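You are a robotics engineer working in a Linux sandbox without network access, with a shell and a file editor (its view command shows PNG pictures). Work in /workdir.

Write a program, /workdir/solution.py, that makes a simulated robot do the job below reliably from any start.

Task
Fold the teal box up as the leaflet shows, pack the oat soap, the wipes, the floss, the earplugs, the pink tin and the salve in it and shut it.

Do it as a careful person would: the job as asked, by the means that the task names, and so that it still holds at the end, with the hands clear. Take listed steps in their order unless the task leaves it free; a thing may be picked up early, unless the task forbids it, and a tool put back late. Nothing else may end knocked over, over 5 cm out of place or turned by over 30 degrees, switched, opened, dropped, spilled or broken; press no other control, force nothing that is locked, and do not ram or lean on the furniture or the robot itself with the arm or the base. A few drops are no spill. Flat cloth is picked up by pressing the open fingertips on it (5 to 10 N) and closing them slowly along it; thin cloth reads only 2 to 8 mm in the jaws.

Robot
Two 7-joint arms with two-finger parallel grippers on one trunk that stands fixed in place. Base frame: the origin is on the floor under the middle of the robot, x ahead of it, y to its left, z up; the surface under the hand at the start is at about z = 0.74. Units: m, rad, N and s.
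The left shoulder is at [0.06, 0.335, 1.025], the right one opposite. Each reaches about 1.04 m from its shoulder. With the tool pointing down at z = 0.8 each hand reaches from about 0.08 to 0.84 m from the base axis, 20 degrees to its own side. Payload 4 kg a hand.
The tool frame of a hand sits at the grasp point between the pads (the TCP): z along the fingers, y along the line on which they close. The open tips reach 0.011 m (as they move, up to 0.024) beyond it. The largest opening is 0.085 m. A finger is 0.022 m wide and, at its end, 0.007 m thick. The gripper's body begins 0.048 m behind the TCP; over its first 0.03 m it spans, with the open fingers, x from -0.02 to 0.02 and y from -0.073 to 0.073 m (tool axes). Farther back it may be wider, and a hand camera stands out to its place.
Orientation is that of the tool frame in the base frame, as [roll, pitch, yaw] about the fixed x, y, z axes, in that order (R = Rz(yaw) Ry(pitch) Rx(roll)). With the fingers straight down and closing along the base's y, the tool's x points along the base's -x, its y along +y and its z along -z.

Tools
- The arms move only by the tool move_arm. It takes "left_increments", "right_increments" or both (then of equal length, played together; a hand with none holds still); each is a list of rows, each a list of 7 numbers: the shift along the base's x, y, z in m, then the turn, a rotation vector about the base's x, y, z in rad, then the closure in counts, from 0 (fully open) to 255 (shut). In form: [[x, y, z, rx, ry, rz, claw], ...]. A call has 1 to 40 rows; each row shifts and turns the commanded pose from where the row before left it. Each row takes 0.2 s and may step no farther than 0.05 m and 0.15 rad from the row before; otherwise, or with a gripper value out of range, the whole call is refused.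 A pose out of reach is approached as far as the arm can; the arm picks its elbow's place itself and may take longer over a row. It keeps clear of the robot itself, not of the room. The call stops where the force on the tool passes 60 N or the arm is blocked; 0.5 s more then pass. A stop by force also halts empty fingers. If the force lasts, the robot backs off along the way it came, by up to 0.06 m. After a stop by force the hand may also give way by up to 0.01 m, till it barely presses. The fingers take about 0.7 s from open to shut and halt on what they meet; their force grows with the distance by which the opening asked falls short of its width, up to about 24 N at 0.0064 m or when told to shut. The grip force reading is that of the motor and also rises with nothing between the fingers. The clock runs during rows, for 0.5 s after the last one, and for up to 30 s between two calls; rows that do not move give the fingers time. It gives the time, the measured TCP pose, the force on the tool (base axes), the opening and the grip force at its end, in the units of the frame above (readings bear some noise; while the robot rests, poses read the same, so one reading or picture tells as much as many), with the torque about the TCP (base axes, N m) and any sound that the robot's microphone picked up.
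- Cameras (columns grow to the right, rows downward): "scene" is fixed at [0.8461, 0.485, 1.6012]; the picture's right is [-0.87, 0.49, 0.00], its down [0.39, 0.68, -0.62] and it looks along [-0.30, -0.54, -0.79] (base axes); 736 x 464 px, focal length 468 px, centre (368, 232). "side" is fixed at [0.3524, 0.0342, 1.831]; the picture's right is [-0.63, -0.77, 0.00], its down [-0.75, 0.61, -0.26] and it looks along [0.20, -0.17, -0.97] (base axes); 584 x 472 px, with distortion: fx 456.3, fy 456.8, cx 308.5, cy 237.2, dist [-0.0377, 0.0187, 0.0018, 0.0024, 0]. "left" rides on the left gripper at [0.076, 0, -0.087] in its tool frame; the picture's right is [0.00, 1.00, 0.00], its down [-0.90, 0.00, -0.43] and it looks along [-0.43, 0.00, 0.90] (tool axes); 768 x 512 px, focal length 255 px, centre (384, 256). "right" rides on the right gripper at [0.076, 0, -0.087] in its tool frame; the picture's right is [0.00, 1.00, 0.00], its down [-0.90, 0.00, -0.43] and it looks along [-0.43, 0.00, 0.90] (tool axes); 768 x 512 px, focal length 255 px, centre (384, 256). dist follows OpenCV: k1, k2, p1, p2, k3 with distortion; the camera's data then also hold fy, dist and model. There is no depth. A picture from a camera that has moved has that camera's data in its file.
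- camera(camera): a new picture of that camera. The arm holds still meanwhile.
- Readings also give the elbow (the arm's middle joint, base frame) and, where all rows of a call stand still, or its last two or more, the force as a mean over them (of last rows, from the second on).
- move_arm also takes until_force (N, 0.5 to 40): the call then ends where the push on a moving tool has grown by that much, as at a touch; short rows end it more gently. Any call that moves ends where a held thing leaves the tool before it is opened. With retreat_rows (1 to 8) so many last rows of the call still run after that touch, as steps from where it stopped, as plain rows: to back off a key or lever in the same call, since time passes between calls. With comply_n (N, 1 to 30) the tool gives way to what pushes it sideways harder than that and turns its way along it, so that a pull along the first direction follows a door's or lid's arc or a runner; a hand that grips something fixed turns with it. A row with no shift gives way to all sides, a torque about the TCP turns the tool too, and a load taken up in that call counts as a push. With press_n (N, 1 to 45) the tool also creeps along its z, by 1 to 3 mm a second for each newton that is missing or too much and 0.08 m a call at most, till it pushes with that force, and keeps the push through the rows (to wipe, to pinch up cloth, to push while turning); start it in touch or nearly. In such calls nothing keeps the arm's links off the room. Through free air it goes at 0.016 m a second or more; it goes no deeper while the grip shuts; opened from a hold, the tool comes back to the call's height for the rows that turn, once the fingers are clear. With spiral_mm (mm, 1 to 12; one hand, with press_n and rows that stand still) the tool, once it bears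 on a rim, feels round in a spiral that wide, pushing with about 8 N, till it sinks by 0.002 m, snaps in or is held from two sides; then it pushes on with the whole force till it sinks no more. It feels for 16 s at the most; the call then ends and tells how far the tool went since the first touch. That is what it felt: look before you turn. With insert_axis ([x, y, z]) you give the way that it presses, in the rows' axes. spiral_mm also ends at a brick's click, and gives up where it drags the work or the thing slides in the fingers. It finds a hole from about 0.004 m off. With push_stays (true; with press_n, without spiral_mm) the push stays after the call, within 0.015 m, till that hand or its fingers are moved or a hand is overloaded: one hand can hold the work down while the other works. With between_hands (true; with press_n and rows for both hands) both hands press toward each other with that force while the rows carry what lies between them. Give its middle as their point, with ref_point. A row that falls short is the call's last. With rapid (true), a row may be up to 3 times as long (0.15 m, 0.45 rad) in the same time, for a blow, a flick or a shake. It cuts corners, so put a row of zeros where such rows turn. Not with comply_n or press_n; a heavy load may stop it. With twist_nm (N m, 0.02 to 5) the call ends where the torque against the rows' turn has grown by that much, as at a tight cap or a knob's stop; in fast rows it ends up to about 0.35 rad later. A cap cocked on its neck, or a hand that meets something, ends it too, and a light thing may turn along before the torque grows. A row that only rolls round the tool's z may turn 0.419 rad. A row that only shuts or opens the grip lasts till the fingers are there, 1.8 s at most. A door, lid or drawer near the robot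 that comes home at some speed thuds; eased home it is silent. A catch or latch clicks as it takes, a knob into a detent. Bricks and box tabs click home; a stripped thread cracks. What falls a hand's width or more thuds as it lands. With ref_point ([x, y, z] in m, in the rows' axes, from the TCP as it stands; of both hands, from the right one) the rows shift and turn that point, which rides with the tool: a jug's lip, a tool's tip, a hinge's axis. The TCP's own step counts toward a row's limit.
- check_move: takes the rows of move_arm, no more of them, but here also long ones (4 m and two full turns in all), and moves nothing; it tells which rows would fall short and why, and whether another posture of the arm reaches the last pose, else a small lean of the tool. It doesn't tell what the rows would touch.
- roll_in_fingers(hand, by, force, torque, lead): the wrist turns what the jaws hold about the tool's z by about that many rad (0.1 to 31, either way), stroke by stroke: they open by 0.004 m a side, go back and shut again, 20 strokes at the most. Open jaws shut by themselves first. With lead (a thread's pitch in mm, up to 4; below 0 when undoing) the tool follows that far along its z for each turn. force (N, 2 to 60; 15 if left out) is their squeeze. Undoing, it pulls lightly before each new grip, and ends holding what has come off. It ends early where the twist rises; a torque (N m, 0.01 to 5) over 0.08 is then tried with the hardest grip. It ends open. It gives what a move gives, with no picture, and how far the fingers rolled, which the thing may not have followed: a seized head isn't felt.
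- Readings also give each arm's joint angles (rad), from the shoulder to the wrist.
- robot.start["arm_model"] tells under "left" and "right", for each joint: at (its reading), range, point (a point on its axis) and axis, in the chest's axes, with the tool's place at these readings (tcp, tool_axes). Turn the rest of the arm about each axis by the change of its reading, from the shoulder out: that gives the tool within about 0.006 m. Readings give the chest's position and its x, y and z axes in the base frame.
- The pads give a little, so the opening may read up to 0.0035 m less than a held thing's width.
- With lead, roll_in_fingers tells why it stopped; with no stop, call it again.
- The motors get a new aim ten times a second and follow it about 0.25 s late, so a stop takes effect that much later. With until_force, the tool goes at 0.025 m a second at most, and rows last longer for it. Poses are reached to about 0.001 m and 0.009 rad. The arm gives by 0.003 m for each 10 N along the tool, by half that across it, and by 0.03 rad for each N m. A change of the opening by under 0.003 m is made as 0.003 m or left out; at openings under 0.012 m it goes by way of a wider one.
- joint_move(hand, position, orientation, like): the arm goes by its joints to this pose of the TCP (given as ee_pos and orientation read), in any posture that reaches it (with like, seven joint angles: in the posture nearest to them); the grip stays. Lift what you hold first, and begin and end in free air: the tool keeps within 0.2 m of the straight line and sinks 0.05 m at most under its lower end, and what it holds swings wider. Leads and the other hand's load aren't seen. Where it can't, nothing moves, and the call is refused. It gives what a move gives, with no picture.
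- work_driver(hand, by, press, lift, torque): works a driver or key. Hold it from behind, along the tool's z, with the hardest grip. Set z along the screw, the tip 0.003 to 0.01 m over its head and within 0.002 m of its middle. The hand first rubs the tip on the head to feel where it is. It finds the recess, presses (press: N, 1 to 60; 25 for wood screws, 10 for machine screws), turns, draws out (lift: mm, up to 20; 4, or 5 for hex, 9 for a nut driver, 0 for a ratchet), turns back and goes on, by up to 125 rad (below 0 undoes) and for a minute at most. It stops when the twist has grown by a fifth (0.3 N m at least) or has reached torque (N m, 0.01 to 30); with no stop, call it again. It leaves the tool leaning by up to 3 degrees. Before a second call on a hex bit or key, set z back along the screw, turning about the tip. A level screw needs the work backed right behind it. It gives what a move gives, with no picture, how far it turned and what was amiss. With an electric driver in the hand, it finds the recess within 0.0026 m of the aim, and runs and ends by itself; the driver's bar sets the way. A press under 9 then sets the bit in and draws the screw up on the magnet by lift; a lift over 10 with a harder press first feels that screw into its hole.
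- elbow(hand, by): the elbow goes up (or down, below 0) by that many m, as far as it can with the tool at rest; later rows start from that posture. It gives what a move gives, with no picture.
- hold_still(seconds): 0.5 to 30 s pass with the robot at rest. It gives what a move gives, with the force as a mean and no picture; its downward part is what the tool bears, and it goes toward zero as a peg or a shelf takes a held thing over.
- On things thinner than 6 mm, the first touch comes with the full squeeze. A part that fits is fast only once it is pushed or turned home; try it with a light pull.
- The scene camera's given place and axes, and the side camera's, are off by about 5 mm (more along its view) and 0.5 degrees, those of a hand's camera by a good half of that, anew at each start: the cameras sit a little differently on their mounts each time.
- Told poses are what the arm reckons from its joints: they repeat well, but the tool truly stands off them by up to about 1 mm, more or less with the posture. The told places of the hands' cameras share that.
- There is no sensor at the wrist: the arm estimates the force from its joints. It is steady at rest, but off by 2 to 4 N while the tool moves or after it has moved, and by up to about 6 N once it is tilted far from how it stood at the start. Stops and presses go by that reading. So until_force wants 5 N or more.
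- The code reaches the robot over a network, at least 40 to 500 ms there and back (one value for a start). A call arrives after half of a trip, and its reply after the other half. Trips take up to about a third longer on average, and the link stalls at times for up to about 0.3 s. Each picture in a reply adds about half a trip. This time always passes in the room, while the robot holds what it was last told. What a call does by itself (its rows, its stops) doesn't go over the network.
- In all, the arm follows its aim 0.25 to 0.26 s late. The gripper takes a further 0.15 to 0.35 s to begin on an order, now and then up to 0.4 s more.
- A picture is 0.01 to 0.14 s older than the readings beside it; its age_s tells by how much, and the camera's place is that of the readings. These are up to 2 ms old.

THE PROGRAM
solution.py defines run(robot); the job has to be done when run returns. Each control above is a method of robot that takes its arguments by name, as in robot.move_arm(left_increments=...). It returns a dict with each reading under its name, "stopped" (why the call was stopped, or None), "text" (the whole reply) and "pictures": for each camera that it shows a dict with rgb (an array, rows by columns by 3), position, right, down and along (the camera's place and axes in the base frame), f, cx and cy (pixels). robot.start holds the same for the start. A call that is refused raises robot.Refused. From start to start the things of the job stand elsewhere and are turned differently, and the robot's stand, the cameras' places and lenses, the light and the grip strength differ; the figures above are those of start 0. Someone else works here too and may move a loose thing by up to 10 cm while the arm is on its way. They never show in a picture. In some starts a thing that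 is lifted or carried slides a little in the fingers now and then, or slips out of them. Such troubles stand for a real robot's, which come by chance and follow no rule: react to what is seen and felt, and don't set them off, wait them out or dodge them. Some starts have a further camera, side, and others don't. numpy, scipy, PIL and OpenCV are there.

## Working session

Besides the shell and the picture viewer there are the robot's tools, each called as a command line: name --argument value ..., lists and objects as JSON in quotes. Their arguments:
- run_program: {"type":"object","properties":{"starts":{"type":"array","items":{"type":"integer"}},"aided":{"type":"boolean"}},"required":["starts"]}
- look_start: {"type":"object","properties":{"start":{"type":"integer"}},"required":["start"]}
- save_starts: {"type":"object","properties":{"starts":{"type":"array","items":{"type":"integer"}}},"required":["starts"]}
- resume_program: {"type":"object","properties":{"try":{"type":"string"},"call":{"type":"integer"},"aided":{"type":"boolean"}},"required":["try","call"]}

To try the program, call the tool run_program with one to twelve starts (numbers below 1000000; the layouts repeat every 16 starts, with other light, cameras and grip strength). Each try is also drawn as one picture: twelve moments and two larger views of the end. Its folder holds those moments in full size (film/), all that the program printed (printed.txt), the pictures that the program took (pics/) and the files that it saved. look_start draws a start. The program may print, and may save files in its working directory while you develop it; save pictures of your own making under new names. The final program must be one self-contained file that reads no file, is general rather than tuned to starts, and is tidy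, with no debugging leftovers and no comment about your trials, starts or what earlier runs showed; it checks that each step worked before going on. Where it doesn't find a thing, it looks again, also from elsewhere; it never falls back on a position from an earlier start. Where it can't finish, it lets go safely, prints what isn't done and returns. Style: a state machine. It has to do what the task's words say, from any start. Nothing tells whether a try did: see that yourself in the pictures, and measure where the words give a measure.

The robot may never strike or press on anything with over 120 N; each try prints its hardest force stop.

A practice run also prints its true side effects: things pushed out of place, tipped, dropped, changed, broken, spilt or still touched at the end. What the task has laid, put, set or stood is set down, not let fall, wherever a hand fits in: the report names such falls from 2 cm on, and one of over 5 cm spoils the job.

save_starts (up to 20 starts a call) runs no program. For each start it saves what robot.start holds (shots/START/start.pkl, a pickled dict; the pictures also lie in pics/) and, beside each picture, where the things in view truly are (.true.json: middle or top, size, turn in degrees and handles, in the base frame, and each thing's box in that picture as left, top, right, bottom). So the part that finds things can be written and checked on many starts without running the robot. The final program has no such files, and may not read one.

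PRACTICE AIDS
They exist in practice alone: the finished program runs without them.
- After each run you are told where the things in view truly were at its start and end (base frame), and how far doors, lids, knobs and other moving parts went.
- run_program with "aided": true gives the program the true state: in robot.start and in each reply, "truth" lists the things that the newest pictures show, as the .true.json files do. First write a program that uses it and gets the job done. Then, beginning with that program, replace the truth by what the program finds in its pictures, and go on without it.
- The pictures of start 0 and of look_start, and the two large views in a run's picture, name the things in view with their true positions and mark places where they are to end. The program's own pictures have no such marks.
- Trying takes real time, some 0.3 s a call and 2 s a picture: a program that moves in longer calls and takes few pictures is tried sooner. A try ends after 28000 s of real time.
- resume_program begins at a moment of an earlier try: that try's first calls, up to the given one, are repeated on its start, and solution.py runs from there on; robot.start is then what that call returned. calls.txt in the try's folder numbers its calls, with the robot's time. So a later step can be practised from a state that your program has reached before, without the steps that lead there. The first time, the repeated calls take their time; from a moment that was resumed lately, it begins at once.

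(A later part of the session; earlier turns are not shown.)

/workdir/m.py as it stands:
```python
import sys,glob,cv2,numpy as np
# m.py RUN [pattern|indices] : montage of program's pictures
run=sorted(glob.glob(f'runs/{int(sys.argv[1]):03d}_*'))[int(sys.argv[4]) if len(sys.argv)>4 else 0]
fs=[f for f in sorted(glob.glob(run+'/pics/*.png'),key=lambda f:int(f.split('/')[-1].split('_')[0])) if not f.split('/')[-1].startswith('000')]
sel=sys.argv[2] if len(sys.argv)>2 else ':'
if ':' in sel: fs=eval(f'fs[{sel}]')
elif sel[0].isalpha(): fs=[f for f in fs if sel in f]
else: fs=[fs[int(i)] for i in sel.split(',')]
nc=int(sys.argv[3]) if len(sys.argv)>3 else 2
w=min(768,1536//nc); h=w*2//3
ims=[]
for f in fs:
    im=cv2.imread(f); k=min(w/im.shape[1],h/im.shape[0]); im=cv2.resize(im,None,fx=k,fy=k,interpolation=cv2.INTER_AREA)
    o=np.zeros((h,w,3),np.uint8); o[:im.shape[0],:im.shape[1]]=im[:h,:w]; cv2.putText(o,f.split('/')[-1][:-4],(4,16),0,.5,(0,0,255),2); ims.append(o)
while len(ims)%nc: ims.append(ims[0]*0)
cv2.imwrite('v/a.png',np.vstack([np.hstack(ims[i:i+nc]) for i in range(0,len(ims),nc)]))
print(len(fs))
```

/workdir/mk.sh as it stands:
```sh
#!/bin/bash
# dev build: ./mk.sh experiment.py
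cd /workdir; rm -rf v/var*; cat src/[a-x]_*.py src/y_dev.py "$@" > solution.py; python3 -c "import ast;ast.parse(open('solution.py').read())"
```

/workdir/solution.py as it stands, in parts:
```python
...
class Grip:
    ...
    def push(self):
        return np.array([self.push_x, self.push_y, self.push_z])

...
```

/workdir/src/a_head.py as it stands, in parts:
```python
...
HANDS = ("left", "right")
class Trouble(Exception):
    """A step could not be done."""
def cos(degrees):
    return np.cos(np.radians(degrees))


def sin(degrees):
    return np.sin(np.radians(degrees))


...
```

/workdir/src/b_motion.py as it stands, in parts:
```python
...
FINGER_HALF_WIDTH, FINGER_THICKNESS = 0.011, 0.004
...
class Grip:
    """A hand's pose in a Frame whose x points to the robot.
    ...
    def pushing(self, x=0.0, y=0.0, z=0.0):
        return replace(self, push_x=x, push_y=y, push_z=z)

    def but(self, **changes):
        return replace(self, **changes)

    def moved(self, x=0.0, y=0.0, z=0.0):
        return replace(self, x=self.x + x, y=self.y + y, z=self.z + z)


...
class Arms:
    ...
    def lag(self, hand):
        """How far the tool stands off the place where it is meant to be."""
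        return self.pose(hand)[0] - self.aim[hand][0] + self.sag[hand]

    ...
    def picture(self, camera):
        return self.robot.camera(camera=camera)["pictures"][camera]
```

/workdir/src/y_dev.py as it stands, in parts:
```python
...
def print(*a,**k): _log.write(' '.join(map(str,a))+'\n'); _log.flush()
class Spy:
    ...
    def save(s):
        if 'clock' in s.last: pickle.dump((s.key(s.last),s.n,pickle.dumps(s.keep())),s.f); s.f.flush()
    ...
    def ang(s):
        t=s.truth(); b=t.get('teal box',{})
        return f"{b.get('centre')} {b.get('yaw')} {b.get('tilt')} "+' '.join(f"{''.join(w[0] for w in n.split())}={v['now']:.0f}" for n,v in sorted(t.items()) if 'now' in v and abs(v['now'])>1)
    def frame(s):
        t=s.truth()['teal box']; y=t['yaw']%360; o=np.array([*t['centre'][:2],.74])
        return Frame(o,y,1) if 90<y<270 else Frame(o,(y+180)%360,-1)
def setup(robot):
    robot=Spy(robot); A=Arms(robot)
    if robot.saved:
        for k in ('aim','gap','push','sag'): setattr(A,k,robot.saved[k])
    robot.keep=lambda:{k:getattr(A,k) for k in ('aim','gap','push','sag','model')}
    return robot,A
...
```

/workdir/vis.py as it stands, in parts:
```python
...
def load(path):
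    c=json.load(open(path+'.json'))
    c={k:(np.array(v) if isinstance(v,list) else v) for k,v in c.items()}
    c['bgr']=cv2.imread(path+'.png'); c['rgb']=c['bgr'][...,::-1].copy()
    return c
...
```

run_program --starts '[13,29]' --aided true

```text
start 13: the program ran to its end; ended at 47 s after 29 calls; force stops 0; side effects: order box is still touched; picture: runs/013_start13/film.png
truly, at the start (base frame, m): teal box middle [0.581, 0.1, 0.741], turned -177.0 degrees; oat soap middle [0.484, 0.487, 0.75], turned 178.0 degrees; teal box inside top [0.581, 0.098, 0.743], turned -177.0 degrees; wipes middle [0.79, 0.367, 0.749], turned -132.0 degrees; floss middle [0.663, 0.41, 0.748], turned 49.0 degrees; earplugs middle [0.589, -0.312, 0.75], turned 154.0 degrees; pink tin middle [0.458, -0.235, 0.749], turned -106.0 degrees; salve middle [0.703, -0.246, 0.749], turned -96.0 degrees; teal box right lid wing middle [0.486, -0.111, 0.741], turned to 0.0 degrees (shut 90.0, open 0.0); teal box lid middle [0.593, -0.101, 0.741], turned to 0.0 degrees (shut 90.0, open 0.0); teal box lid flap middle [0.599, -0.195, 0.741], turned to 0.0 degrees (shut 90.0, open 0.0); teal box right back ear middle [0.469, -0.01, 0.741], turned to 0.0 degrees (shut 90.0, open 0.0); teal box back wall middle [0.587, -0.003, 0.741], turned to -0.0 degrees (shut 90.0, open 0.0); teal box left lid wing middle [0.7, -0.098, 0.741], turned to 0.0 degrees (shut 90.0, open 0.0); teal box inner wall middle [0.571, 0.262, 0.741], turned to -0.0 degrees (shut 90.0, open 0.0); teal box wall top middle [0.573, 0.233, 0.741], turned to -0.0 degrees (shut 90.0, open 0.0)
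truly, at the end (base frame, m): teal box middle [0.58, 0.099, 0.741], turned -176.0 degrees; oat soap middle [0.484, 0.487, 0.75], turned 178.0 degrees; teal box inside top [0.58, 0.098, 0.743], turned -176.0 degrees; wipes middle [0.79, 0.367, 0.749], turned -132.0 degrees; floss middle [0.663, 0.41, 0.748], turned 49.0 degrees; earplugs middle [0.589, -0.312, 0.75], turned 154.0 degrees; pink tin middle [0.458, -0.235, 0.749], turned -106.0 degrees; salve middle [0.703, -0.246, 0.749], turned -96.0 degrees; teal box back wall middle [0.587, -0.004, 0.741], turned to 0.2 degrees (shut 90.0, open 0.0); teal box right side middle [0.465, 0.091, 0.754], turned to 28.8 degrees (shut 90.0, open 0.0); teal box left side middle [0.694, 0.107, 0.755], turned to 29.7 degrees (shut 90.0, open 0.0); teal box left front ear middle [0.687, 0.21, 0.755], turned to -0.0 degrees (shut 90.0, open 0.0); teal box right back ear middle [0.472, -0.011, 0.754], turned to 0.1 degrees (shut 90.0, open 0.0); teal box left back ear middle [0.701, 0.005, 0.755], turned to 0.1 degrees (shut 90.0, open 0.0); teal box front wall middle [0.573, 0.202, 0.742], turned to 0.2 degrees (shut 90.0, open 0.0); teal box wall top middle [0.57, 0.232, 0.742], turned to -0.0 degrees (shut 90.0, open 0.0)
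truly, parts that move: teal box right lid wing turns from 90 (shut) to 0 (open) degrees: 0 at the start, 0 to 0 on the way, 0 at the end; teal box lid turns from 90 (shut) to 0 (open) degrees: 0 at the start, 0 to 0 on the way, -0 at the end; teal box lid flap turns from 90 (shut) to 0 (open) degrees: 0 at the start, 0 to 0 on the way, 0 at the end; teal box right back ear turns from 90 (shut) to 0 (open) degrees: 0 at the start, 0 to 0.1 on the way, 0.1 at the end; teal box back wall turns from 90 (shut) to 0 (open) degrees: -0 at the start, -0 to 0.2 on the way, 0.2 at the end; teal box left lid wing turns from 90 (shut) to 0 (open) degrees: 0 at the start, 0 to 0 on the way, 0 at the end; teal box inner wall turns from 90 (shut) to 0 (open) degrees: -0 at the start, -0 to -0 on the way, -0 at the end; teal box wall top turns from 90 (shut) to 0 (open) degrees: -0 at the start, -0 to -0 on the way, -0 at the end

start 29: the program ran to its end; ended at 38 s after 29 calls; force stops 0; side effects: order box is still touched; picture: runs/013_start29/film.png
truly, at the start (base frame, m): teal box middle [0.581, 0.1, 0.741], turned -177.0 degrees; oat soap middle [0.484, 0.487, 0.75], turned 178.0 degrees; teal box inside top [0.581, 0.098, 0.743], turned -177.0 degrees; wipes middle [0.79, 0.367, 0.749], turned -132.0 degrees; floss middle [0.663, 0.41, 0.748], turned 49.0 degrees; earplugs middle [0.589, -0.312, 0.75], turned 154.0 degrees; pink tin middle [0.458, -0.235, 0.749], turned -106.0 degrees; salve middle [0.703, -0.246, 0.749], turned -96.0 degrees; teal box right lid wing middle [0.486, -0.111, 0.741], turned to 0.0 degrees (shut 90.0, open 0.0); teal box lid flap middle [0.599, -0.195, 0.741], turned to 0.0 degrees (shut 90.0, open 0.0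); teal box right front ear middle [0.457, 0.195, 0.741], turned to -0.0 degrees (shut 90.0, open 0.0); teal box lid middle [0.593, -0.101, 0.741], turned to 0.0 degrees (shut 90.0, open 0.0); teal box inner wall middle [0.571, 0.262, 0.741], turned to -0.0 degrees (shut 90.0, open 0.0); teal box wall top middle [0.573, 0.233, 0.741], turned to -0.0 degrees (shut 90.0, open 0.0); teal box front wall middle [0.575, 0.203, 0.741], turned to -0.0 degrees (shut 90.0, open 0.0); teal box right back ear middle [0.469, -0.01, 0.741], turned to 0.0 degrees (shut 90.0, open 0.0)
truly, at the end (base frame, m): teal box middle [0.58, 0.1, 0.741], turned -176.0 degrees; oat soap middle [0.484, 0.487, 0.75], turned 178.0 degrees; teal box inside top [0.581, 0.098, 0.743], turned -176.0 degrees; wipes middle [0.79, 0.367, 0.749], turned -132.0 degrees; floss middle [0.663, 0.41, 0.748], turned 49.0 degrees; earplugs middle [0.589, -0.312, 0.75], turned 154.0 degrees; pink tin middle [0.458, -0.235, 0.749], turned -106.0 degrees; salve middle [0.703, -0.246, 0.749], turned -96.0 degrees; teal box back wall middle [0.587, -0.004, 0.741], turned to 0.1 degrees (shut 90.0, open 0.0); teal box left side middle [0.695, 0.107, 0.755], turned to 30.0 degrees (shut 90.0, open 0.0); teal box right side middle [0.463, 0.092, 0.742], turned to 1.0 degrees (shut 90.0, open 0.0); teal box left back ear middle [0.701, 0.004, 0.755], turned to 0.1 degrees (shut 90.0, open 0.0); teal box front wall middle [0.574, 0.203, 0.742], turned to -0.0 degrees (shut 90.0, open 0.0); teal box right back ear middle [0.469, -0.01, 0.742], turned to 0.1 degrees (shut 90.0, open 0.0); teal box left front ear middle [0.688, 0.209, 0.755], turned to -0.0 degrees (shut 90.0, open 0.0); teal box wall top middle [0.572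, 0.232, 0.742], turned to -0.0 degrees (shut 90.0, open 0.0)
truly, parts that move: teal box right lid wing turns from 90 (shut) to 0 (open) degrees: 0 at the start, 0 to 0 on the way, 0 at the end; teal box lid flap turns from 90 (shut) to 0 (open) degrees: 0 at the start, 0 to 0 on the way, 0 at the end; teal box right front ear turns from 90 (shut) to 0 (open) degrees: -0 at the start, -0 to -0 on the way, -0 at the end; teal box lid turns from 90 (shut) to 0 (open) degrees: 0 at the start, 0 to 0 on the way, -0 at the end; teal box inner wall turns from 90 (shut) to 0 (open) degrees: -0 at the start, -0 to -0 on the way, -0 at the end; teal box wall top turns from 90 (shut) to 0 (open) degrees: -0 at the start, -0 to -0 on the way, -0 at the end; teal box front wall turns from 90 (shut) to 0 (open) degrees: -0 at the start, -0 to -0 on the way, -0 at the end; teal box right back ear turns from 90 (shut) to 0 (open) degrees: 0 at the start, 0 to 0.1 on the way, 0.1 at the end
```

```bash
cd /workdir; cat runs/013*/log.txt runs/014*/log.txt
```

```text
variant 1
down     flap   0.1 finger r  62.2 n  -1.7 z  -0.1 lean  -0.1   0.1 Fr   0.9 Fn   2.1 [0.581, 0.1, 0.741]
press    flap   0.0 finger r  53.0 n  -1.6 z  -0.1 lean  -0.8   0.2 Fr  12.4 Fn   1.2 [0.581, 0.1, 0.741]
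5        flap   5.7 finger r  52.8 n  -1.7 z   5.1 lean  -1.1   0.3 Fr  11.6 Fn  -3.8 [0.581, 0.1, 0.741]
10       flap   9.8 finger r  52.5 n  -1.7 z   8.8 lean  -1.1   0.3 Fr  11.1 Fn  -5.1 [0.581, 0.1, 0.741]
15       flap  14.1 finger r  52.4 n  -1.3 z  13.0 lean  -1.1   0.3 Fr  12.4 Fn  -5.9 [0.581, 0.1, 0.741]
20       flap  18.2 finger r  52.4 n  -1.7 z  16.3 lean  -1.2   0.2 Fr  11.5 Fn  -6.2 [0.581, 0.1, 0.741]
27       flap  24.8 finger r  52.2 n  -1.2 z  22.3 lean  -1.1   0.2 Fr  11.4 Fn  -6.4 [0.581, 0.1, 0.741]
35       flap  32.8 finger r  52.2 n  -1.0 z  28.9 lean  -1.0   0.2 Fr  11.5 Fn  -6.8 [0.581, 0.1, 0.741]
42       flap  38.8 finger r  52.1 n  -0.9 z  33.4 lean  -1.0   0.2 Fr  11.6 Fn  -6.4 [0.581, 0.1, 0.741]
50       flap  47.3 finger r  52.1 n  -0.8 z  39.3 lean  -0.8   0.2 Fr  13.1 Fn  -5.9 [0.581, 0.1, 0.741]
58       flap  55.5 finger r  52.2 n  -0.8 z  44.1 lean  -0.6   0.1 Fr  13.5 Fn  -6.4 [0.581, 0.1, 0.741]
65       flap  62.9 finger r  52.2 n  -0.7 z  47.6 lean  -0.4  -0.0 Fr  14.6 Fn  -6.6 [0.581, 0.1, 0.741]
free     flap  28.8 finger r  99.7 n  45.7 z  89.6 lean  -0.0   0.0 Fr   1.4 Fn  -0.9 [0.581, 0.1, 0.741]
down     flap   0.1 finger r  58.9 n  -1.7 z  -0.1 lean  -0.1   0.0 Fr  -0.3 Fn   4.2 [0.581, 0.1, 0.741]
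press    flap   0.1 finger r  53.2 n  -1.6 z   0.0 lean  -1.5  -0.0 Fr  15.9 Fn   6.1 [0.581, 0.1, 0.741]
5        flap   4.1 finger r  51.8 n  -1.7 z   3.5 lean  -1.3   0.1 Fr  13.7 Fn  -0.5 [0.58, 0.1, 0.741]
10       flap   7.0 finger r  51.4 n  -1.5 z   6.3 lean  -1.3   0.2 Fr  13.5 Fn  -2.1 [0.58, 0.099, 0.741]
15       flap  12.2 finger r  51.0 n  -1.2 z  11.1 lean  -1.5   0.1 Fr  13.9 Fn  -4.6 [0.58, 0.099, 0.741]
20       flap  16.1 finger r  51.0 n  -0.9 z  14.8 lean  -1.4   0.1 Fr  13.1 Fn  -5.2 [0.58, 0.099, 0.741]
27       flap  24.4 finger r  50.7 n  -0.7 z  21.8 lean  -1.6   0.1 Fr  13.7 Fn  -5.6 [0.58, 0.099, 0.741]
35       flap  32.4 finger r  50.9 n  -0.4 z  28.4 lean  -1.6  -0.0 Fr  14.9 Fn  -4.8 [0.58, 0.099, 0.741]
42       flap  40.2 finger r  50.8 n  -0.3 z  34.1 lean  -1.6  -0.0 Fr  13.9 Fn  -4.2 [0.58, 0.099, 0.741]
50       flap  48.8 finger r  51.2 n   0.2 z  40.1 lean  -1.6  -0.1 Fr  14.2 Fn  -3.2 [0.58, 0.099, 0.741]
58       flap  56.8 finger r  51.3 n   0.3 z  44.6 lean  -1.5  -0.1 Fr  14.5 Fn  -3.8 [0.58, 0.099, 0.741]
65       flap  63.9 finger r  51.5 n   0.8 z  48.1 lean  -1.4  -0.1 Fr  15.7 Fn  -3.6 [0.58, 0.099, 0.741]
free     flap  29.7 finger r  97.4 n  43.9 z  87.9 lean   0.1   0.1 Fr  -2.8 Fn  -0.1 [0.58, 0.099, 0.741]
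variant 0
down     flap   0.1 finger r  62.1 n  -1.6 z   0.0 lean   0.0 -12.1 Fr   2.7 Fn   3.6 [0.581, 0.1, 0.741]
press    flap   0.1 finger r  52.7 n  -1.4 z   0.2 lean  -1.1 -11.9 Fr  10.5 Fn  -0.4 [0.581, 0.1, 0.741]
5        flap   5.2 finger r  52.5 n  -1.1 z   5.2 lean  -1.2 -11.8 Fr  11.4 Fn  -2.2 [0.581, 0.1, 0.741]
10       flap   9.8 finger r  52.0 n  -1.1 z   9.3 lean  -1.2 -11.8 Fr  10.9 Fn  -4.3 [0.581, 0.1, 0.741]
15       flap  13.4 finger r  52.1 n  -1.2 z  12.4 lean  -1.2 -11.8 Fr  10.0 Fn  -5.2 [0.581, 0.1, 0.741]
20       flap   0.8 finger r  40.6 n  17.9 z  20.0 lean   0.2 -12.1 Fr  -2.5 Fn   0.5 [0.581, 0.1, 0.741]
27       flap   0.8 finger r  38.9 n  23.0 z  25.0 lean   0.0 -12.0 Fr   1.6 Fn  -0.9 [0.581, 0.1, 0.741]
35       flap   0.8 finger r  36.3 n  28.5 z  30.5 lean   0.0 -12.1 Fr   0.7 Fn  -1.4 [0.581, 0.1, 0.741]
42       flap   0.8 finger r  33.2 n  33.0 z  35.0 lean   0.0 -12.1 Fr   1.7 Fn  -0.9 [0.581, 0.1, 0.741]
50       flap   0.8 finger r  29.1 n  36.3 z  38.2 lean   0.0 -12.1 Fr   1.3 Fn  -1.1 [0.581, 0.1, 0.741]
58       flap   0.8 finger r  25.0 n  40.5 z  42.3 lean   0.0 -12.1 Fr   1.5 Fn  -1.6 [0.581, 0.1, 0.741]
65       flap   0.8 finger r  20.2 n  42.6 z  44.4 lean  -0.1 -12.0 Fr   2.2 Fn   0.2 [0.581, 0.1, 0.741]
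free     flap   0.9 finger r  66.6 n  87.0 z  89.5 lean   0.0 -12.1 Fr   1.3 Fn  -0.2 [0.581, 0.1, 0.741]
down     flap   0.1 finger r  59.8 n  -1.3 z   0.3 lean  -0.2 -12.1 Fr   0.5 Fn   3.0 [0.581, 0.1, 0.741]
press    flap   0.1 finger r  53.3 n  -1.6 z  -0.0 lean  -1.5 -12.1 Fr  13.0 Fn   4.2 [0.581, 0.1, 0.741]
5        flap   4.7 finger r  52.9 n  -1.5 z   4.4 lean  -1.4 -12.0 Fr  12.7 Fn  -2.0 [0.581, 0.1, 0.741]
10       flap   8.5 finger r  52.5 n  -1.7 z   7.6 lean  -1.5 -12.0 Fr  12.9 Fn  -3.6 [0.581, 0.1, 0.741]
15       flap  12.5 finger r  52.3 n  -1.7 z  11.1 lean  -1.6 -12.0 Fr  14.1 Fn  -4.8 [0.581, 0.1, 0.741]
20       flap  17.2 finger r  52.2 n  -1.6 z  15.4 lean  -1.6 -12.1 Fr  14.2 Fn  -4.9 [0.581, 0.1, 0.741]
27       flap  24.8 finger r  52.0 n  -1.3 z  22.1 lean  -1.8 -12.1 Fr  13.9 Fn  -4.8 [0.581, 0.1, 0.741]
35       flap  33.0 finger r  51.9 n  -1.1 z  28.8 lean  -1.8 -12.2 Fr  14.5 Fn  -4.2 [0.581, 0.1, 0.741]
42       flap  40.4 finger r  51.8 n  -0.9 z  34.4 lean  -1.7 -12.3 Fr  14.2 Fn  -4.6 [0.581, 0.1, 0.741]
50       flap  49.0 finger r  51.7 n  -0.8 z  40.0 lean  -1.7 -12.3 Fr  13.9 Fn  -4.0 [0.581, 0.1, 0.741]
58       flap  58.1 finger r  51.6 n  -0.8 z  44.9 lean  -1.6 -12.3 Fr  14.6 Fn  -4.5 [0.581, 0.1, 0.741]
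65       flap  64.8 finger r  51.5 n  -0.7 z  47.9 lean  -1.5 -12.4 Fr  14.7 Fn  -3.7 [0.581, 0.1, 0.741]
free     flap  30.0 finger r  98.8 n  43.6 z  88.7 lean   0.1 -12.0 Fr  -1.4 Fn  -1.2 [0.58, 0.1, 0.741]cat: 'runs/014*/log.txt': No such file or directory
```

```bash
cd /workdir
cat > src/f_fold.py <<'E'
# ---------------------------------------------------------------- folding

CARD = 0.003
SIDE_X, WALL_HEIGHT = 0.0914, 0.0532
EAR_Y = 0.0734
FRONT_Y, RIM_WIDTH, INNER_HEIGHT = -0.0768, 0.0069, 0.0521
BACK_Y, LID_Y, FLAP_Y = 0.0765, 0.1297, 0.2725
FLAP_LENGTH = 0.0448
WING_X, WING_LENGTH = 0.087, 0.0438
CLEAR_HEIGHT = 0.10
HOLDING_FORCE = 38


@dataclass(frozen=True)
class Crease:
    """A point of a crease, the direction in which its flap lies when flat, and the flap's length."""
    x: float
    y: float
    out_x: int
    out_y: int
    length: float

    def finger(self, out, up):
        """The shut fingers, with their narrow side this far out from the crease and their tips this far up."""
        out += FINGER_HALF_WIDTH
        return Grip(self.x + self.out_x * out, self.y + self.out_y * out, up, 180 if self.out_x else 270)

    def way(self, angle):
        """The direction from the crease to the flap's edge."""
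        return np.array([self.out_x * cos(angle), self.out_y * cos(angle), sin(angle)])

    def on_edge(self, angle, squeeze, lift):
        grip = self.finger(self.length * cos(angle), self.length * sin(angle))
        return grip.pushing(*(lift * self.way(angle + 90) - squeeze * self.way(angle)))

    def behind(self, angle, radius):
        """The fingertips against the flap's outer face."""
        return self.finger(radius * cos(angle) + CARD / 2 * sin(angle), radius * sin(angle) + CARD / 2 * (1 - cos(angle)))


class Folder:
    """Folds the blank. One hand works on the side of its front wall, the other on the side of its lid."""

    def __init__(self, arms, frame):
        self.arms, self.frame = arms, frame
        self.front, self.back = HANDS[::frame.mirror]

    def other(self, hand):
        return self.back if hand == self.front else self.front

    def side_of(self, hand):
        return -1 if hand == self.front else 1

    def grip(self, hand):
        return self.arms.grip(hand, self.frame)

    def force(self, hand):
        return self.arms.force(hand) @ self.frame.axes

    def move(self, paths, **options):
        if not self.arms.move(self.frame, paths, **options):
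            raise Trouble("a hand was stopped on its way")

    def go(self, hand, *path, **options):
        self.move({hand: list(path)}, **options)

    def over(self, hand, grip, height=CLEAR_HEIGHT):
        """The path that rises from where the hand is and ends above a grip."""
        here = self.grip(hand).pushing()
        return [here, here.but(z=max(here.z, height)), grip.pushing().but(z=max(grip.z, height))]

    def stand_by(self, hand):
        self.go(hand, *self.over(hand, Grip(0, self.side_of(hand) * 0.25, 0.15, self.grip(hand).spin)))

    def hold(self, hand, y, lean=30):
        """Presses the card on the table at its middle line, leaning away from the other hand."""
        grip = Grip(0, y, CARD, lean_y=self.side_of(hand) * lean)
        self.go(hand, *self.over(hand, grip), grip.moved(z=0.003), grip, grip.pushing(z=-HOLDING_FORCE))
        if self.force(hand)[2] < HOLDING_FORCE / 2:
            raise Trouble("the holding hand does not bear on the card")

    def raise_flap(self, hand, crease, angle, first_squeeze=16):
        """Lifts a flat flap by pressing on its cut edge and carrying that round the crease."""
        holder = self.other(hand)
        holding = self.grip(holder)
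        for extra in (0, 3, 6):
            squeeze = 16 + extra
            bracing = holding.pushing(crease.out_x * squeeze / 2, crease.out_y * squeeze / 2, -HOLDING_FORCE)
            beside = crease.finger(crease.length + 0.007, 0)
            self.go(hand, *self.over(hand, beside), beside.moved(z=0.008), beside.pushing(z=-2))
            start = [crease.on_edge(0, 0, -2), crease.on_edge(0, first_squeeze + extra, -2),
                     crease.on_edge(5, first_squeeze + extra, 3)]
            arc = [crease.on_edge(a, squeeze, 3) for a in (10, 15, *np.linspace(20, angle, int(angle / 8)))]
            self.move({hand: start + arc, holder: [holding, bracing]})
            carried = self.force(hand) @ crease.way(angle) > 6
            self.log('arc', hand)
            off = crease.finger((crease.length + 0.008) * cos(angle), (crease.length + 0.008) * sin(angle))
            self.move({hand: [off, crease.finger(crease.length + 0.015, off.z + 0.005)], holder: [holding]})
            if carried:
                return
        raise Trouble("a flap slips off the fingers")

    def fold_over(self, hand, crease, angle):
        """Gets under a raised flap, folds it to an angle and lets it spring back."""
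        length = crease.length
        under = [crease.behind(a, length).moved(z=-0.012) for a in (28, 35, 45, 55, 65, 75, 90)]
        across = [crease.behind(a, length - 0.012) for a in np.linspace(100, angle, int(angle / 25))]
        back = [crease.behind(a, length - 0.008) for a in np.arange(angle - 18, 60, -20)]
        self.go(hand, crease.finger(length + 0.012, 0.008), *under, *across)
        self.log('over', hand)
        self.go(hand, *back, crease.finger(0.035, 0.035))

    def fold_side(self, x_sign):
        crease = Crease(x_sign * SIDE_X, -0.04, x_sign, 0, WALL_HEIGHT)
        self.raise_flap(self.front, crease, 65)
        self.fold_over(self.front, crease, 148)

    def fold_ear(self, hand, x_sign, angle):
        """One finger sweeps the ear round its crease while the other one backs the side wall."""
        y_sign = self.side_of(hand)

        def sweep(turn):
            inner, outer = SIDE_X + CARD - 0.04 * sin(turn), 0.122
            return Grip(x_sign * (inner + outer) / 2, y_sign * (EAR_Y + 0.04 * cos(turn)), 0.026, 270,
                        lean_y=y_sign * 12, gap=outer - inner)

        outside = Grip(x_sign * 0.124, y_sign * 0.116, 0.026, 270, lean_y=y_sign * 12)
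        self.go(hand, *self.over(hand, outside), outside, outside.but(x=x_sign * 0.11))
        self.go(hand, *[sweep(turn) for turn in np.linspace(10, angle, 10)], step=0.01)
        self.log('ear', hand)
        self.go(hand, sweep(angle).but(z=CLEAR_HEIGHT))


E
cat > e7.py <<'E'
def run(robot):
    robot,A=setup(robot); A.picture('scene'); B=robot.frame() if not robot.saved else robot.saved['frame']
    J=Folder(A,B); F,L=J.front,J.back
    keep=robot.keep; robot.keep=lambda:{**keep(),'frame':B}
    def log(m,h): print(m,robot.n,A.reading['clock'],'err',(A.lag(h)@B.axes*1000).round(1),'F',(A.force(h)@B.axes).round(1),robot.ang())
    J.log=log
    J.move({F:[Grip(0.0,-.2,.2)],L:[Grip(0.0,.25,.2)]})
    J.hold(L,.02)
    for sx in (1,-1): J.fold_side(sx); log('side',F)
    J.move({L:J.over(L,Grip(0,.2,.12,270)),F:[J.grip(F).but(z=.1)]})
    J.hold(F,-.02); A.picture('scene')
    for sx in (1,-1): J.fold_ear(L,sx,140); log('eardone',L)
    J.stand_by(F); J.hold(L,.02); A.picture('scene')
    for sx in (1,-1): J.fold_ear(F,sx,140); log('eardone',F)
    A.picture('scene'); A.picture(F)
    robot.save()
E
./mk.sh e7.py
```

```text
(no output)
```

run_program --starts '[13]' --aided true

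```text
start 13: the program crashed; ended at 7 s after 2 calls; force stops 0; side effects: none; picture: runs/014_start13/film.png
truly, at the start (base frame, m): teal box middle [0.581, 0.1, 0.741], turned -177.0 degrees; oat soap middle [0.484, 0.487, 0.75], turned 178.0 degrees; teal box inside top [0.581, 0.098, 0.743], turned -177.0 degrees; wipes middle [0.79, 0.367, 0.749], turned -132.0 degrees; floss middle [0.663, 0.41, 0.748], turned 49.0 degrees; earplugs middle [0.589, -0.312, 0.75], turned 154.0 degrees; pink tin middle [0.458, -0.235, 0.749], turned -106.0 degrees; salve middle [0.703, -0.246, 0.749], turned -96.0 degrees; teal box right lid wing middle [0.486, -0.111, 0.741], turned to 0.0 degrees (shut 90.0, open 0.0); teal box lid middle [0.593, -0.101, 0.741], turned to 0.0 degrees (shut 90.0, open 0.0); teal box lid flap middle [0.599, -0.195, 0.741], turned to 0.0 degrees (shut 90.0, open 0.0); teal box right back ear middle [0.469, -0.01, 0.741], turned to 0.0 degrees (shut 90.0, open 0.0); teal box back wall middle [0.587, -0.003, 0.741], turned to -0.0 degrees (shut 90.0, open 0.0); teal box left lid wing middle [0.7, -0.098, 0.741], turned to 0.0 degrees (shut 90.0, open 0.0); teal box inner wall middle [0.571, 0.262, 0.741], turned to -0.0 degrees (shut 90.0, open 0.0); teal box wall top middle [0.573, 0.233, 0.741], turned to -0.0 degrees (shut 90.0, open 0.0)
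truly, at the end (base frame, m): teal box middle [0.581, 0.1, 0.741], turned -177.0 degrees; oat soap middle [0.484, 0.487, 0.75], turned 178.0 degrees; teal box inside top [0.581, 0.098, 0.743], turned -177.0 degrees; wipes middle [0.79, 0.367, 0.749], turned -132.0 degrees; floss middle [0.663, 0.41, 0.748], turned 49.0 degrees; earplugs middle [0.589, -0.312, 0.75], turned 154.0 degrees; pink tin middle [0.458, -0.235, 0.749], turned -106.0 degrees; salve middle [0.703, -0.246, 0.749], turned -96.0 degrees; teal box inner wall middle [0.571, 0.262, 0.741], turned to -0.0 degrees (shut 90.0, open 0.0); teal box lid flap middle [0.599, -0.195, 0.741], turned to 0.0 degrees (shut 90.0, open 0.0); teal box lid middle [0.593, -0.101, 0.741], turned to 0.0 degrees (shut 90.0, open 0.0); teal box wall top middle [0.573, 0.233, 0.741], turned to -0.0 degrees (shut 90.0, open 0.0); teal box front wall middle [0.575, 0.203, 0.741], turned to -0.0 degrees (shut 90.0, open 0.0); teal box right lid wing middle [0.486, -0.111, 0.741], turned to 0.0 degrees (shut 90.0, open 0.0); teal box left lid wing middle [0.7, -0.098, 0.741], turned to 0.0 degrees (shut 90.0, open 0.0); teal box back wall middle [0.587, -0.003, 0.741], turned to -0.0 degrees (shut 90.0, open 0.0)
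truly, parts that move: teal box right lid wing turns from 90 (shut) to 0 (open) degrees: 0 at the start, 0 to 0 on the way, 0 at the end; teal box lid turns from 90 (shut) to 0 (open) degrees: 0 at the start, 0 to 0 on the way, 0 at the end; teal box lid flap turns from 90 (shut) to 0 (open) degrees: 0 at the start, 0 to 0 on the way, 0 at the end; teal box right back ear turns from 90 (shut) to 0 (open) degrees: 0 at the start, 0 to 0 on the way, 0 at the end; teal box back wall turns from 90 (shut) to 0 (open) degrees: -0 at the start, -0 to -0 on the way, -0 at the end; teal box left lid wing turns from 90 (shut) to 0 (open) degrees: 0 at the start, 0 to 0 on the way, 0 at the end; teal box inner wall turns from 90 (shut) to 0 (open) degrees: -0 at the start, -0 to -0 on the way, -0 at the end; teal box wall top turns from 90 (shut) to 0 (open) degrees: -0 at the start, -0 to -0 on the way, -0 at the end
Traceback (most recent call last):
  File "solution.py", line 401, in run
    J.hold(L,.02)
    ~~~~~~^^^^^^^
  File "solution.py", line 283, in hold
    self.go(hand, *self.over(hand, grip), grip.moved(z=0.003), grip, grip.pushing(z=-HOLDING_FORCE))
    ~~~~~~~^^^^^^^^^^^^^^^^^^^^^^^^^^^^^^^^^^^^^^^^^^^^^^^^^^^^^^^^^^^^^^^^^^^^^^^^^^^^^^^^^^^^^^^^^
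  File "solution.py", line 270, in go
    self.move({hand: list(path)}, **options)
    ~~~~~~~~~^^^^^^^^^^^^^^^^^^^^^^^^^^^^^^^
  File "solution.py", line 266, in move
    if not self.arms.move(self.frame, paths, **options):
           ~~~~~~~~~~~~~~^^^^^^^^^^^^^^^^^^^^^^^^^^^^^^
  File "solution.py", line 177, in move
    if not self.send({hand: part[:40] for hand, part in poses.items()}, options):
           ~~~~~~~~~^^^^^^^^^^^^^^^^^^^^^^^^^^^^^^^^^^^^^^^^^^^^^^^^^^^^^^^^^^^^
  File "solution.py", line 192, in send
    self.reading = self.robot.move_arm(**rows, **options)
                   ~~~~~~~~~~~~~~~~~~~^^^^^^^^^^^^^^^^^^^
  File "solution.py", line 366, in g
    s.save()
    ~~~~~~^^
  File "solution.py", line 362, in save
    if 'clock' in s.last: pickle.dump((s.key(s.last),s.n,pickle.dumps(s.keep())),s.f); s.f.flush()
                                                         ~~~~~~~~~~~~^^^^^^^^^^
_pickle.PicklingError: Can't pickle <class '<run_path>.Frame'>: import of module '<run_path>' failed
```

```bash
cd /workdir; cat $(ls -d runs/*|tail -1)/log.txt; python3 m.py 14 -2: 2
```

```text
1
```

View /workdir/v/a.png

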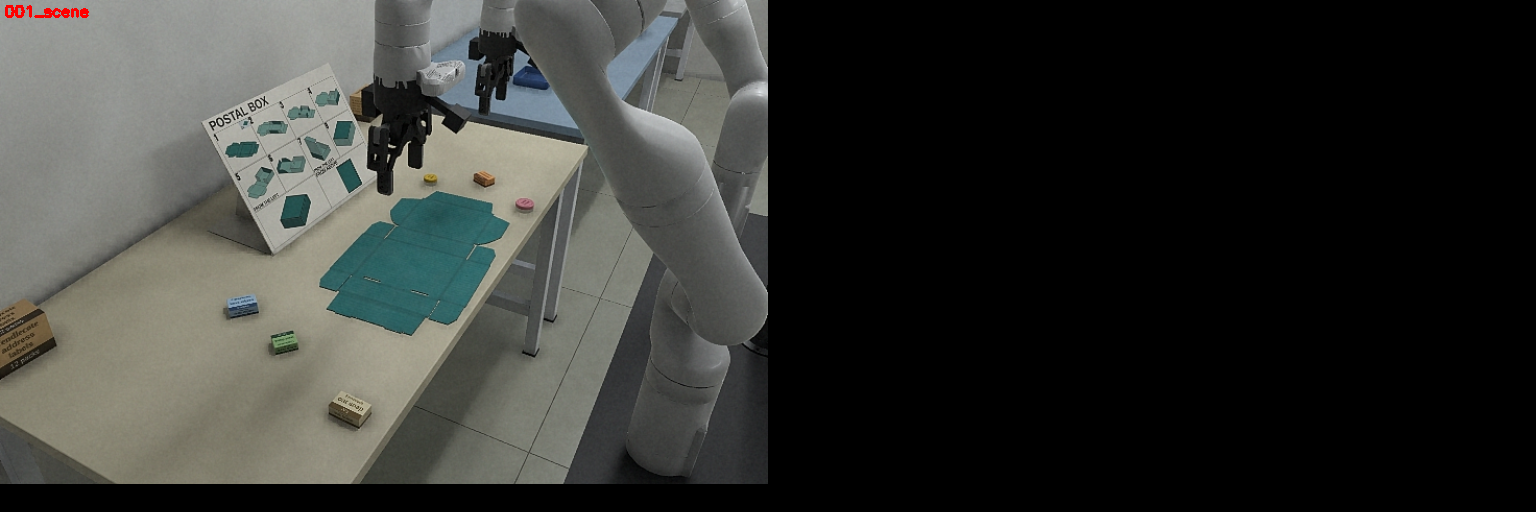

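```bash
cd /workdir; cat > mock.py <<'E'
import pickle,numpy as np,os,sys,json,glob
from scipy.spatial.transform import Rotation as R
os.makedirs('/tmp/mock',exist_ok=True); src=open('/workdir/solution.py').read(); os.chdir('/tmp/mock')
class Robot:
    class Refused(Exception): pass
    def __init__(s):
        s.start=pickle.load(open('/workdir/shots/13/start.pkl','rb')); s.r=dict(s.start)
        s.start['truth']=[dict(name='teal box',centre=[.581,.1,.741],yaw=-177,tilt=0)]; s.r['truth']=s.start['truth']; s.r['text']=''; s.r['stopped']=None
    def move_arm(s,**k):
        s.r=dict(s.r); n=set()
        for h in ('left','right'):
            rows=k.get(h+'_increments')
            if rows is None: continue
            assert 1<=len(rows)<=40; n.add(len(rows))
            p=np.array(s.r[h+'_ee_pos']); o=R.from_euler('xyz',s.r[h+'_orientation'])
            for r in rows:
                assert np.linalg.norm(r[:3])<=.05 and np.linalg.norm(r[3:6])<=.15 and 0<=r[6]<=255,r
                p=p+r[:3]; o=R.from_rotvec(r[3:6])*o
                d=np.linalg.norm(p-o.as_matrix()[:,2]*.3095-[.06,.335 if h=='left' else -.335,1.025])
                if d>.73: print('MOCK reach',h,round(d,3),p.round(3))
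            s.r[h+'_ee_pos']=list(p); s.r[h+'_orientation']=list(o.as_euler('xyz')); s.r[h+'_finger_gap']=.085*(1-r[6]/255)
        assert len(n)==1
        s.r['clock']+=.5+.2*len(rows); return s.r
    def camera(s,camera): return s.r
    def hold_still(s,seconds): return s.r
g={'__name__':'<run_path>'}; exec(compile(src,'solution.py','exec'),g)
g['Arms'].force=lambda self,h:-self.push[h]
g['run'](Robot()); print('mock ok',open('log.txt').read()[-200:])
E
sed -i "s/B=robot.frame() if not robot.saved else robot.saved\['frame'\]/B=robot.frame() if not robot.saved else Frame(*robot.saved['frame'])/; s/'frame':B}/'frame':(J.frame.origin,J.frame.yaw,J.frame.mirror)}/" e7.py
./mk.sh e7.py; python3 mock.py; rm -rf v/var*
cat > ll <<'E'
#!/bin/bash
cd /workdir; n=$(ls runs|tail -1|cut -c1-3); for d in runs/${n}_*; do echo == $d; cat $d/log.txt; done
E
chmod +x ll
```

```text
Traceback (most recent call last):
  File "/workdir/mock.py", line 28, in <module>
    g['run'](Robot()); print('mock ok',open('log.txt').read()[-200:])
    ~~~~~~~~^^^^^^^^^
  File "solution.py", line 402, in run
    for sx in (1,-1): J.fold_side(sx); log('side',F)
                      ~~~~~~~~~~~^^^^
  File "solution.py", line 320, in fold_side
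    self.raise_flap(self.front, crease, 65)
    ~~~~~~~~~~~~~~~^^^^^^^^^^^^^^^^^^^^^^^^
  File "solution.py", line 295, in raise_flap
    self.go(hand, *self.over(hand, beside), beside.moved(z=0.008), beside.pushing(z=-2))
    ~~~~~~~^^^^^^^^^^^^^^^^^^^^^^^^^^^^^^^^^^^^^^^^^^^^^^^^^^^^^^^^^^^^^^^^^^^^^^^^^^^^^
  File "solution.py", line 270, in go
    self.move({hand: list(path)}, **options)
    ~~~~~~~~~^^^^^^^^^^^^^^^^^^^^^^^^^^^^^^^
  File "solution.py", line 266, in move
    if not self.arms.move(self.frame, paths, **options):
           ~~~~~~~~~~~~~~^^^^^^^^^^^^^^^^^^^^^^^^^^^^^^
  File "solution.py", line 177, in move
    if not self.send({hand: part[:40] for hand, part in poses.items()}, options):
           ~~~~~~~~~^^^^^^^^^^^^^^^^^^^^^^^^^^^^^^^^^^^^^^^^^^^^^^^^^^^^^^^^^^^^
  File "solution.py", line 192, in send
    self.reading = self.robot.move_arm(**rows, **options)
                   ~~~~~~~~~~~~~~~~~~~^^^^^^^^^^^^^^^^^^^
  File "solution.py", line 367, in g
    r=f(**kw); s.n+=1
  File "/workdir/mock.py", line 23, in move_arm
    s.r['clock']+=.5+.2*len(rows); return s.r
                        ~~~^^^^^^
TypeError: object of type 'NoneType' has no len()
```

```bash
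cd /workdir; sed -i "s/s.r\['clock'\]+=.5+.2\*len(rows)/s.r['clock']+=.5+.2*max(n)/" mock.py; python3 mock.py; rm -rf v/var*
```

```text
mock ok . 0.] [0.581, 0.1, 0.741] -177 0 
ear 30 76.30000000000001 err [0. 0. 0.] F [0. 0. 0.] [0.581, 0.1, 0.741] -177 0 
eardone 31 77.20000000000002 err [0. 0. 0.] F [0. 0. 0.] [0.581, 0.1, 0.741] -177 0 
```

run_program --starts '[13]' --aided true

```text
start 13: the program crashed; ended at 51 s after 17 calls; force stops 0; side effects: order box is still touched; picture: runs/015_start13/film.png
truly, at the start (base frame, m): teal box middle [0.581, 0.1, 0.741], turned -177.0 degrees; oat soap middle [0.484, 0.487, 0.75], turned 178.0 degrees; teal box inside top [0.581, 0.098, 0.743], turned -177.0 degrees; wipes middle [0.79, 0.367, 0.749], turned -132.0 degrees; floss middle [0.663, 0.41, 0.748], turned 49.0 degrees; earplugs middle [0.589, -0.312, 0.75], turned 154.0 degrees; pink tin middle [0.458, -0.235, 0.749], turned -106.0 degrees; salve middle [0.703, -0.246, 0.749], turned -96.0 degrees; teal box right lid wing middle [0.486, -0.111, 0.741], turned to 0.0 degrees (shut 90.0, open 0.0); teal box lid middle [0.593, -0.101, 0.741], turned to 0.0 degrees (shut 90.0, open 0.0); teal box lid flap middle [0.599, -0.195, 0.741], turned to 0.0 degrees (shut 90.0, open 0.0); teal box right back ear middle [0.469, -0.01, 0.741], turned to 0.0 degrees (shut 90.0, open 0.0); teal box back wall middle [0.587, -0.003, 0.741], turned to -0.0 degrees (shut 90.0, open 0.0); teal box left lid wing middle [0.7, -0.098, 0.741], turned to 0.0 degrees (shut 90.0, open 0.0); teal box inner wall middle [0.571, 0.262, 0.741], turned to -0.0 degrees (shut 90.0, open 0.0); teal box wall top middle [0.573, 0.233, 0.741], turned to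 -0.0 degrees (shut 90.0, open 0.0)
truly, at the end (base frame, m): teal box middle [0.58, 0.1, 0.741], turned -176.0 degrees; oat soap middle [0.484, 0.487, 0.75], turned 178.0 degrees; teal box inside top [0.58, 0.098, 0.743], turned -176.0 degrees; wipes middle [0.79, 0.367, 0.749], turned -132.0 degrees; floss middle [0.663, 0.41, 0.748], turned 49.0 degrees; earplugs middle [0.589, -0.312, 0.75], turned 154.0 degrees; pink tin middle [0.458, -0.235, 0.749], turned -106.0 degrees; salve middle [0.703, -0.246, 0.749], turned -96.0 degrees; teal box back wall middle [0.587, -0.003, 0.741], turned to 0.2 degrees (shut 90.0, open 0.0); teal box left side middle [0.691, 0.107, 0.759], turned to 41.3 degrees (shut 90.0, open 0.0); teal box right side middle [0.48, 0.093, 0.767], turned to 70.9 degrees (shut 90.0, open 0.0); teal box left front ear middle [0.684, 0.21, 0.759], turned to -0.0 degrees (shut 90.0, open 0.0); teal box right back ear middle [0.487, -0.01, 0.766], turned to -0.3 degrees (shut 90.0, open 0.0); teal box left back ear middle [0.699, 0.005, 0.759], turned to 0.1 degrees (shut 90.0, open 0.0); teal box front wall middle [0.573, 0.203, 0.742], turned to -0.0 degrees (shut 90.0, open 0.0); teal box wall top middle [0.571, 0.232, 0.742], turned to -0.0 degrees (shut 90.0, open 0.0)
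truly, parts that move: teal box right lid wing turns from 90 (shut) to 0 (open) degrees: 0 at the start, 0 to 0 on the way, 0 at the end; teal box lid turns from 90 (shut) to 0 (open) degrees: 0 at the start, 0 to 0 on the way, -0 at the end; teal box lid flap turns from 90 (shut) to 0 (open) degrees: 0 at the start, 0 to 0 on the way, 0 at the end; teal box right back ear turns from 90 (shut) to 0 (open) degrees: 0 at the start, -7.5 to 0.1 on the way, -0.3 at the end; teal box back wall turns from 90 (shut) to 0 (open) degrees: -0 at the start, -0 to 0.2 on the way, 0.2 at the end; teal box left lid wing turns from 90 (shut) to 0 (open) degrees: 0 at the start, 0 to 0 on the way, 0 at the end; teal box inner wall turns from 90 (shut) to 0 (open) degrees: -0 at the start, -0 to -0 on the way, -0 at the end; teal box wall top turns from 90 (shut) to 0 (open) degrees: -0 at the start, -0 to -0 on the way, -0 at the end
Traceback (most recent call last):
  File "solution.py", line 402, in run
    for sx in (1,-1): J.fold_side(sx); log('side',F)
                      ~~~~~~~~~~~^^^^
  File "solution.py", line 320, in fold_side
    self.raise_flap(self.front, crease, 65)
    ~~~~~~~~~~~~~~~^^^^^^^^^^^^^^^^^^^^^^^^
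  File "solution.py", line 306, in raise_flap
    raise Trouble("a flap slips off the fingers")
<run_path>.Trouble: a flap slips off the fingers
```

```bash
cd /workdir; ./ll; python3 m.py 15 -2: 2
```

```text
== runs/015_start13
arc 5 17.6 err [ 2.8 -0.5 -0.9] F [13.7  0.4 11.2] [0.581, 0.1, 0.741] -177.0 0 rs=62
over 7 23.1 err [ 3.5 -0.3  4.6] F [ 7.9 -1.5  9.3] [0.581, 0.1, 0.741] -177.0 0 rbe=-8 rfe=-8 rs=139
side 8 25.8 err [ 0.6 -0.9 -0.4] F [-0.2 -0.3  0. ] [0.581, 0.1, 0.741] -177.0 0 rs=71
arc 10 33.5 err [ 10.5  -1.3 -16.8] F [-1.3  0.9 -1.2] [0.58, 0.1, 0.741] -176.0 0 ls=76 rs=71
arc 13 41.4 err [ 11.7  -0.4 -17.2] F [-1.7  1.1 -1.4] [0.58, 0.1, 0.741] -176.0 0 ls=78 rs=71
arc 16 49.2 err [ 13.   -0.3 -20.7] F [-0.8  2.  -1.9] [0.58, 0.1, 0.741] -176.0 0 ls=80 rs=71
1
```

View /workdir/v/a.png

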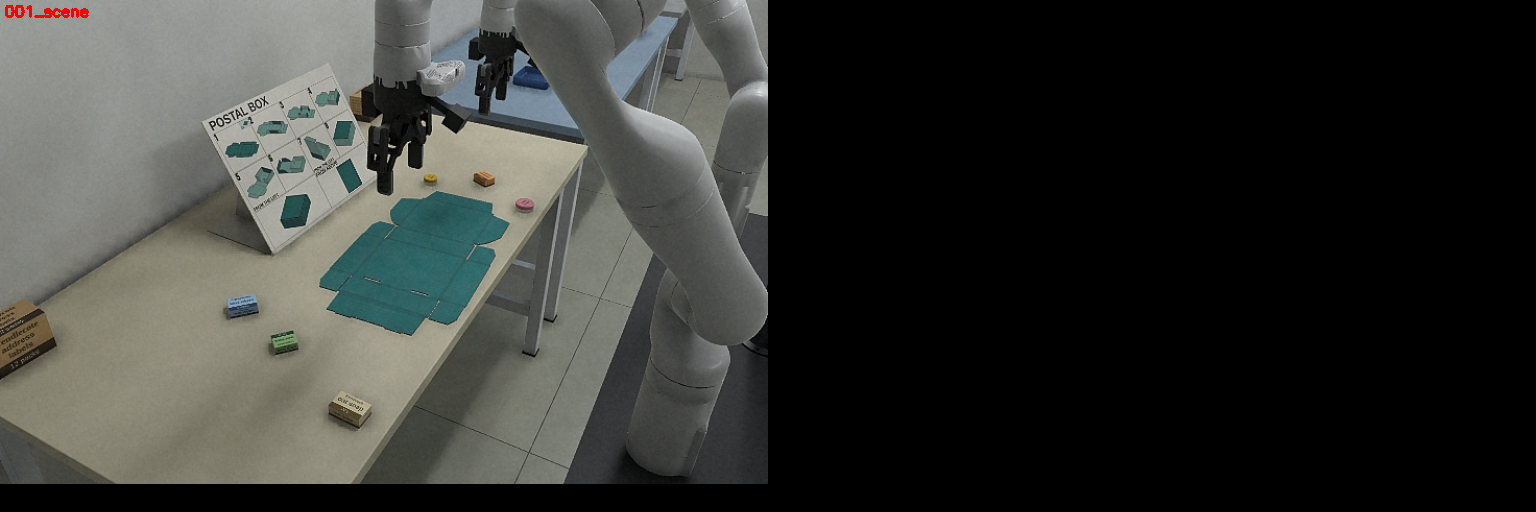

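```bash
cd /workdir; python3 - <<'E'
s=open('src/f_fold.py').read()
s=s.replace('''            arc = [crease.on_edge(a, squeeze, 3) for a in (10, 15, *np.linspace(20, angle, int(angle / 8)))]
            self.move({hand: start + arc, holder: [holding, bracing]})
            carried = self.force(hand) @ crease.way(angle) > 6
            self.log('arc', hand)
''','''            arc = [crease.on_edge(a, squeeze, 3) for a in (10, 15, 20, 26, 33, 40)]
            self.move({hand: start + arc, holder: [holding, bracing]})
            carried = self.force(hand) @ crease.way(40) > 6
            self.log('arc40', hand)
            if carried:
                self.go(hand, *[crease.on_edge(a, squeeze - 3, 3) for a in np.linspace(48, angle, int(angle / 12))])
            self.log('arc', hand)
''')
open('src/f_fold.py','w').write(s)
E
./mk.sh e7.py; python3 mock.py|tail -1; rm -rf v/var*
```

```text
(no output)
```

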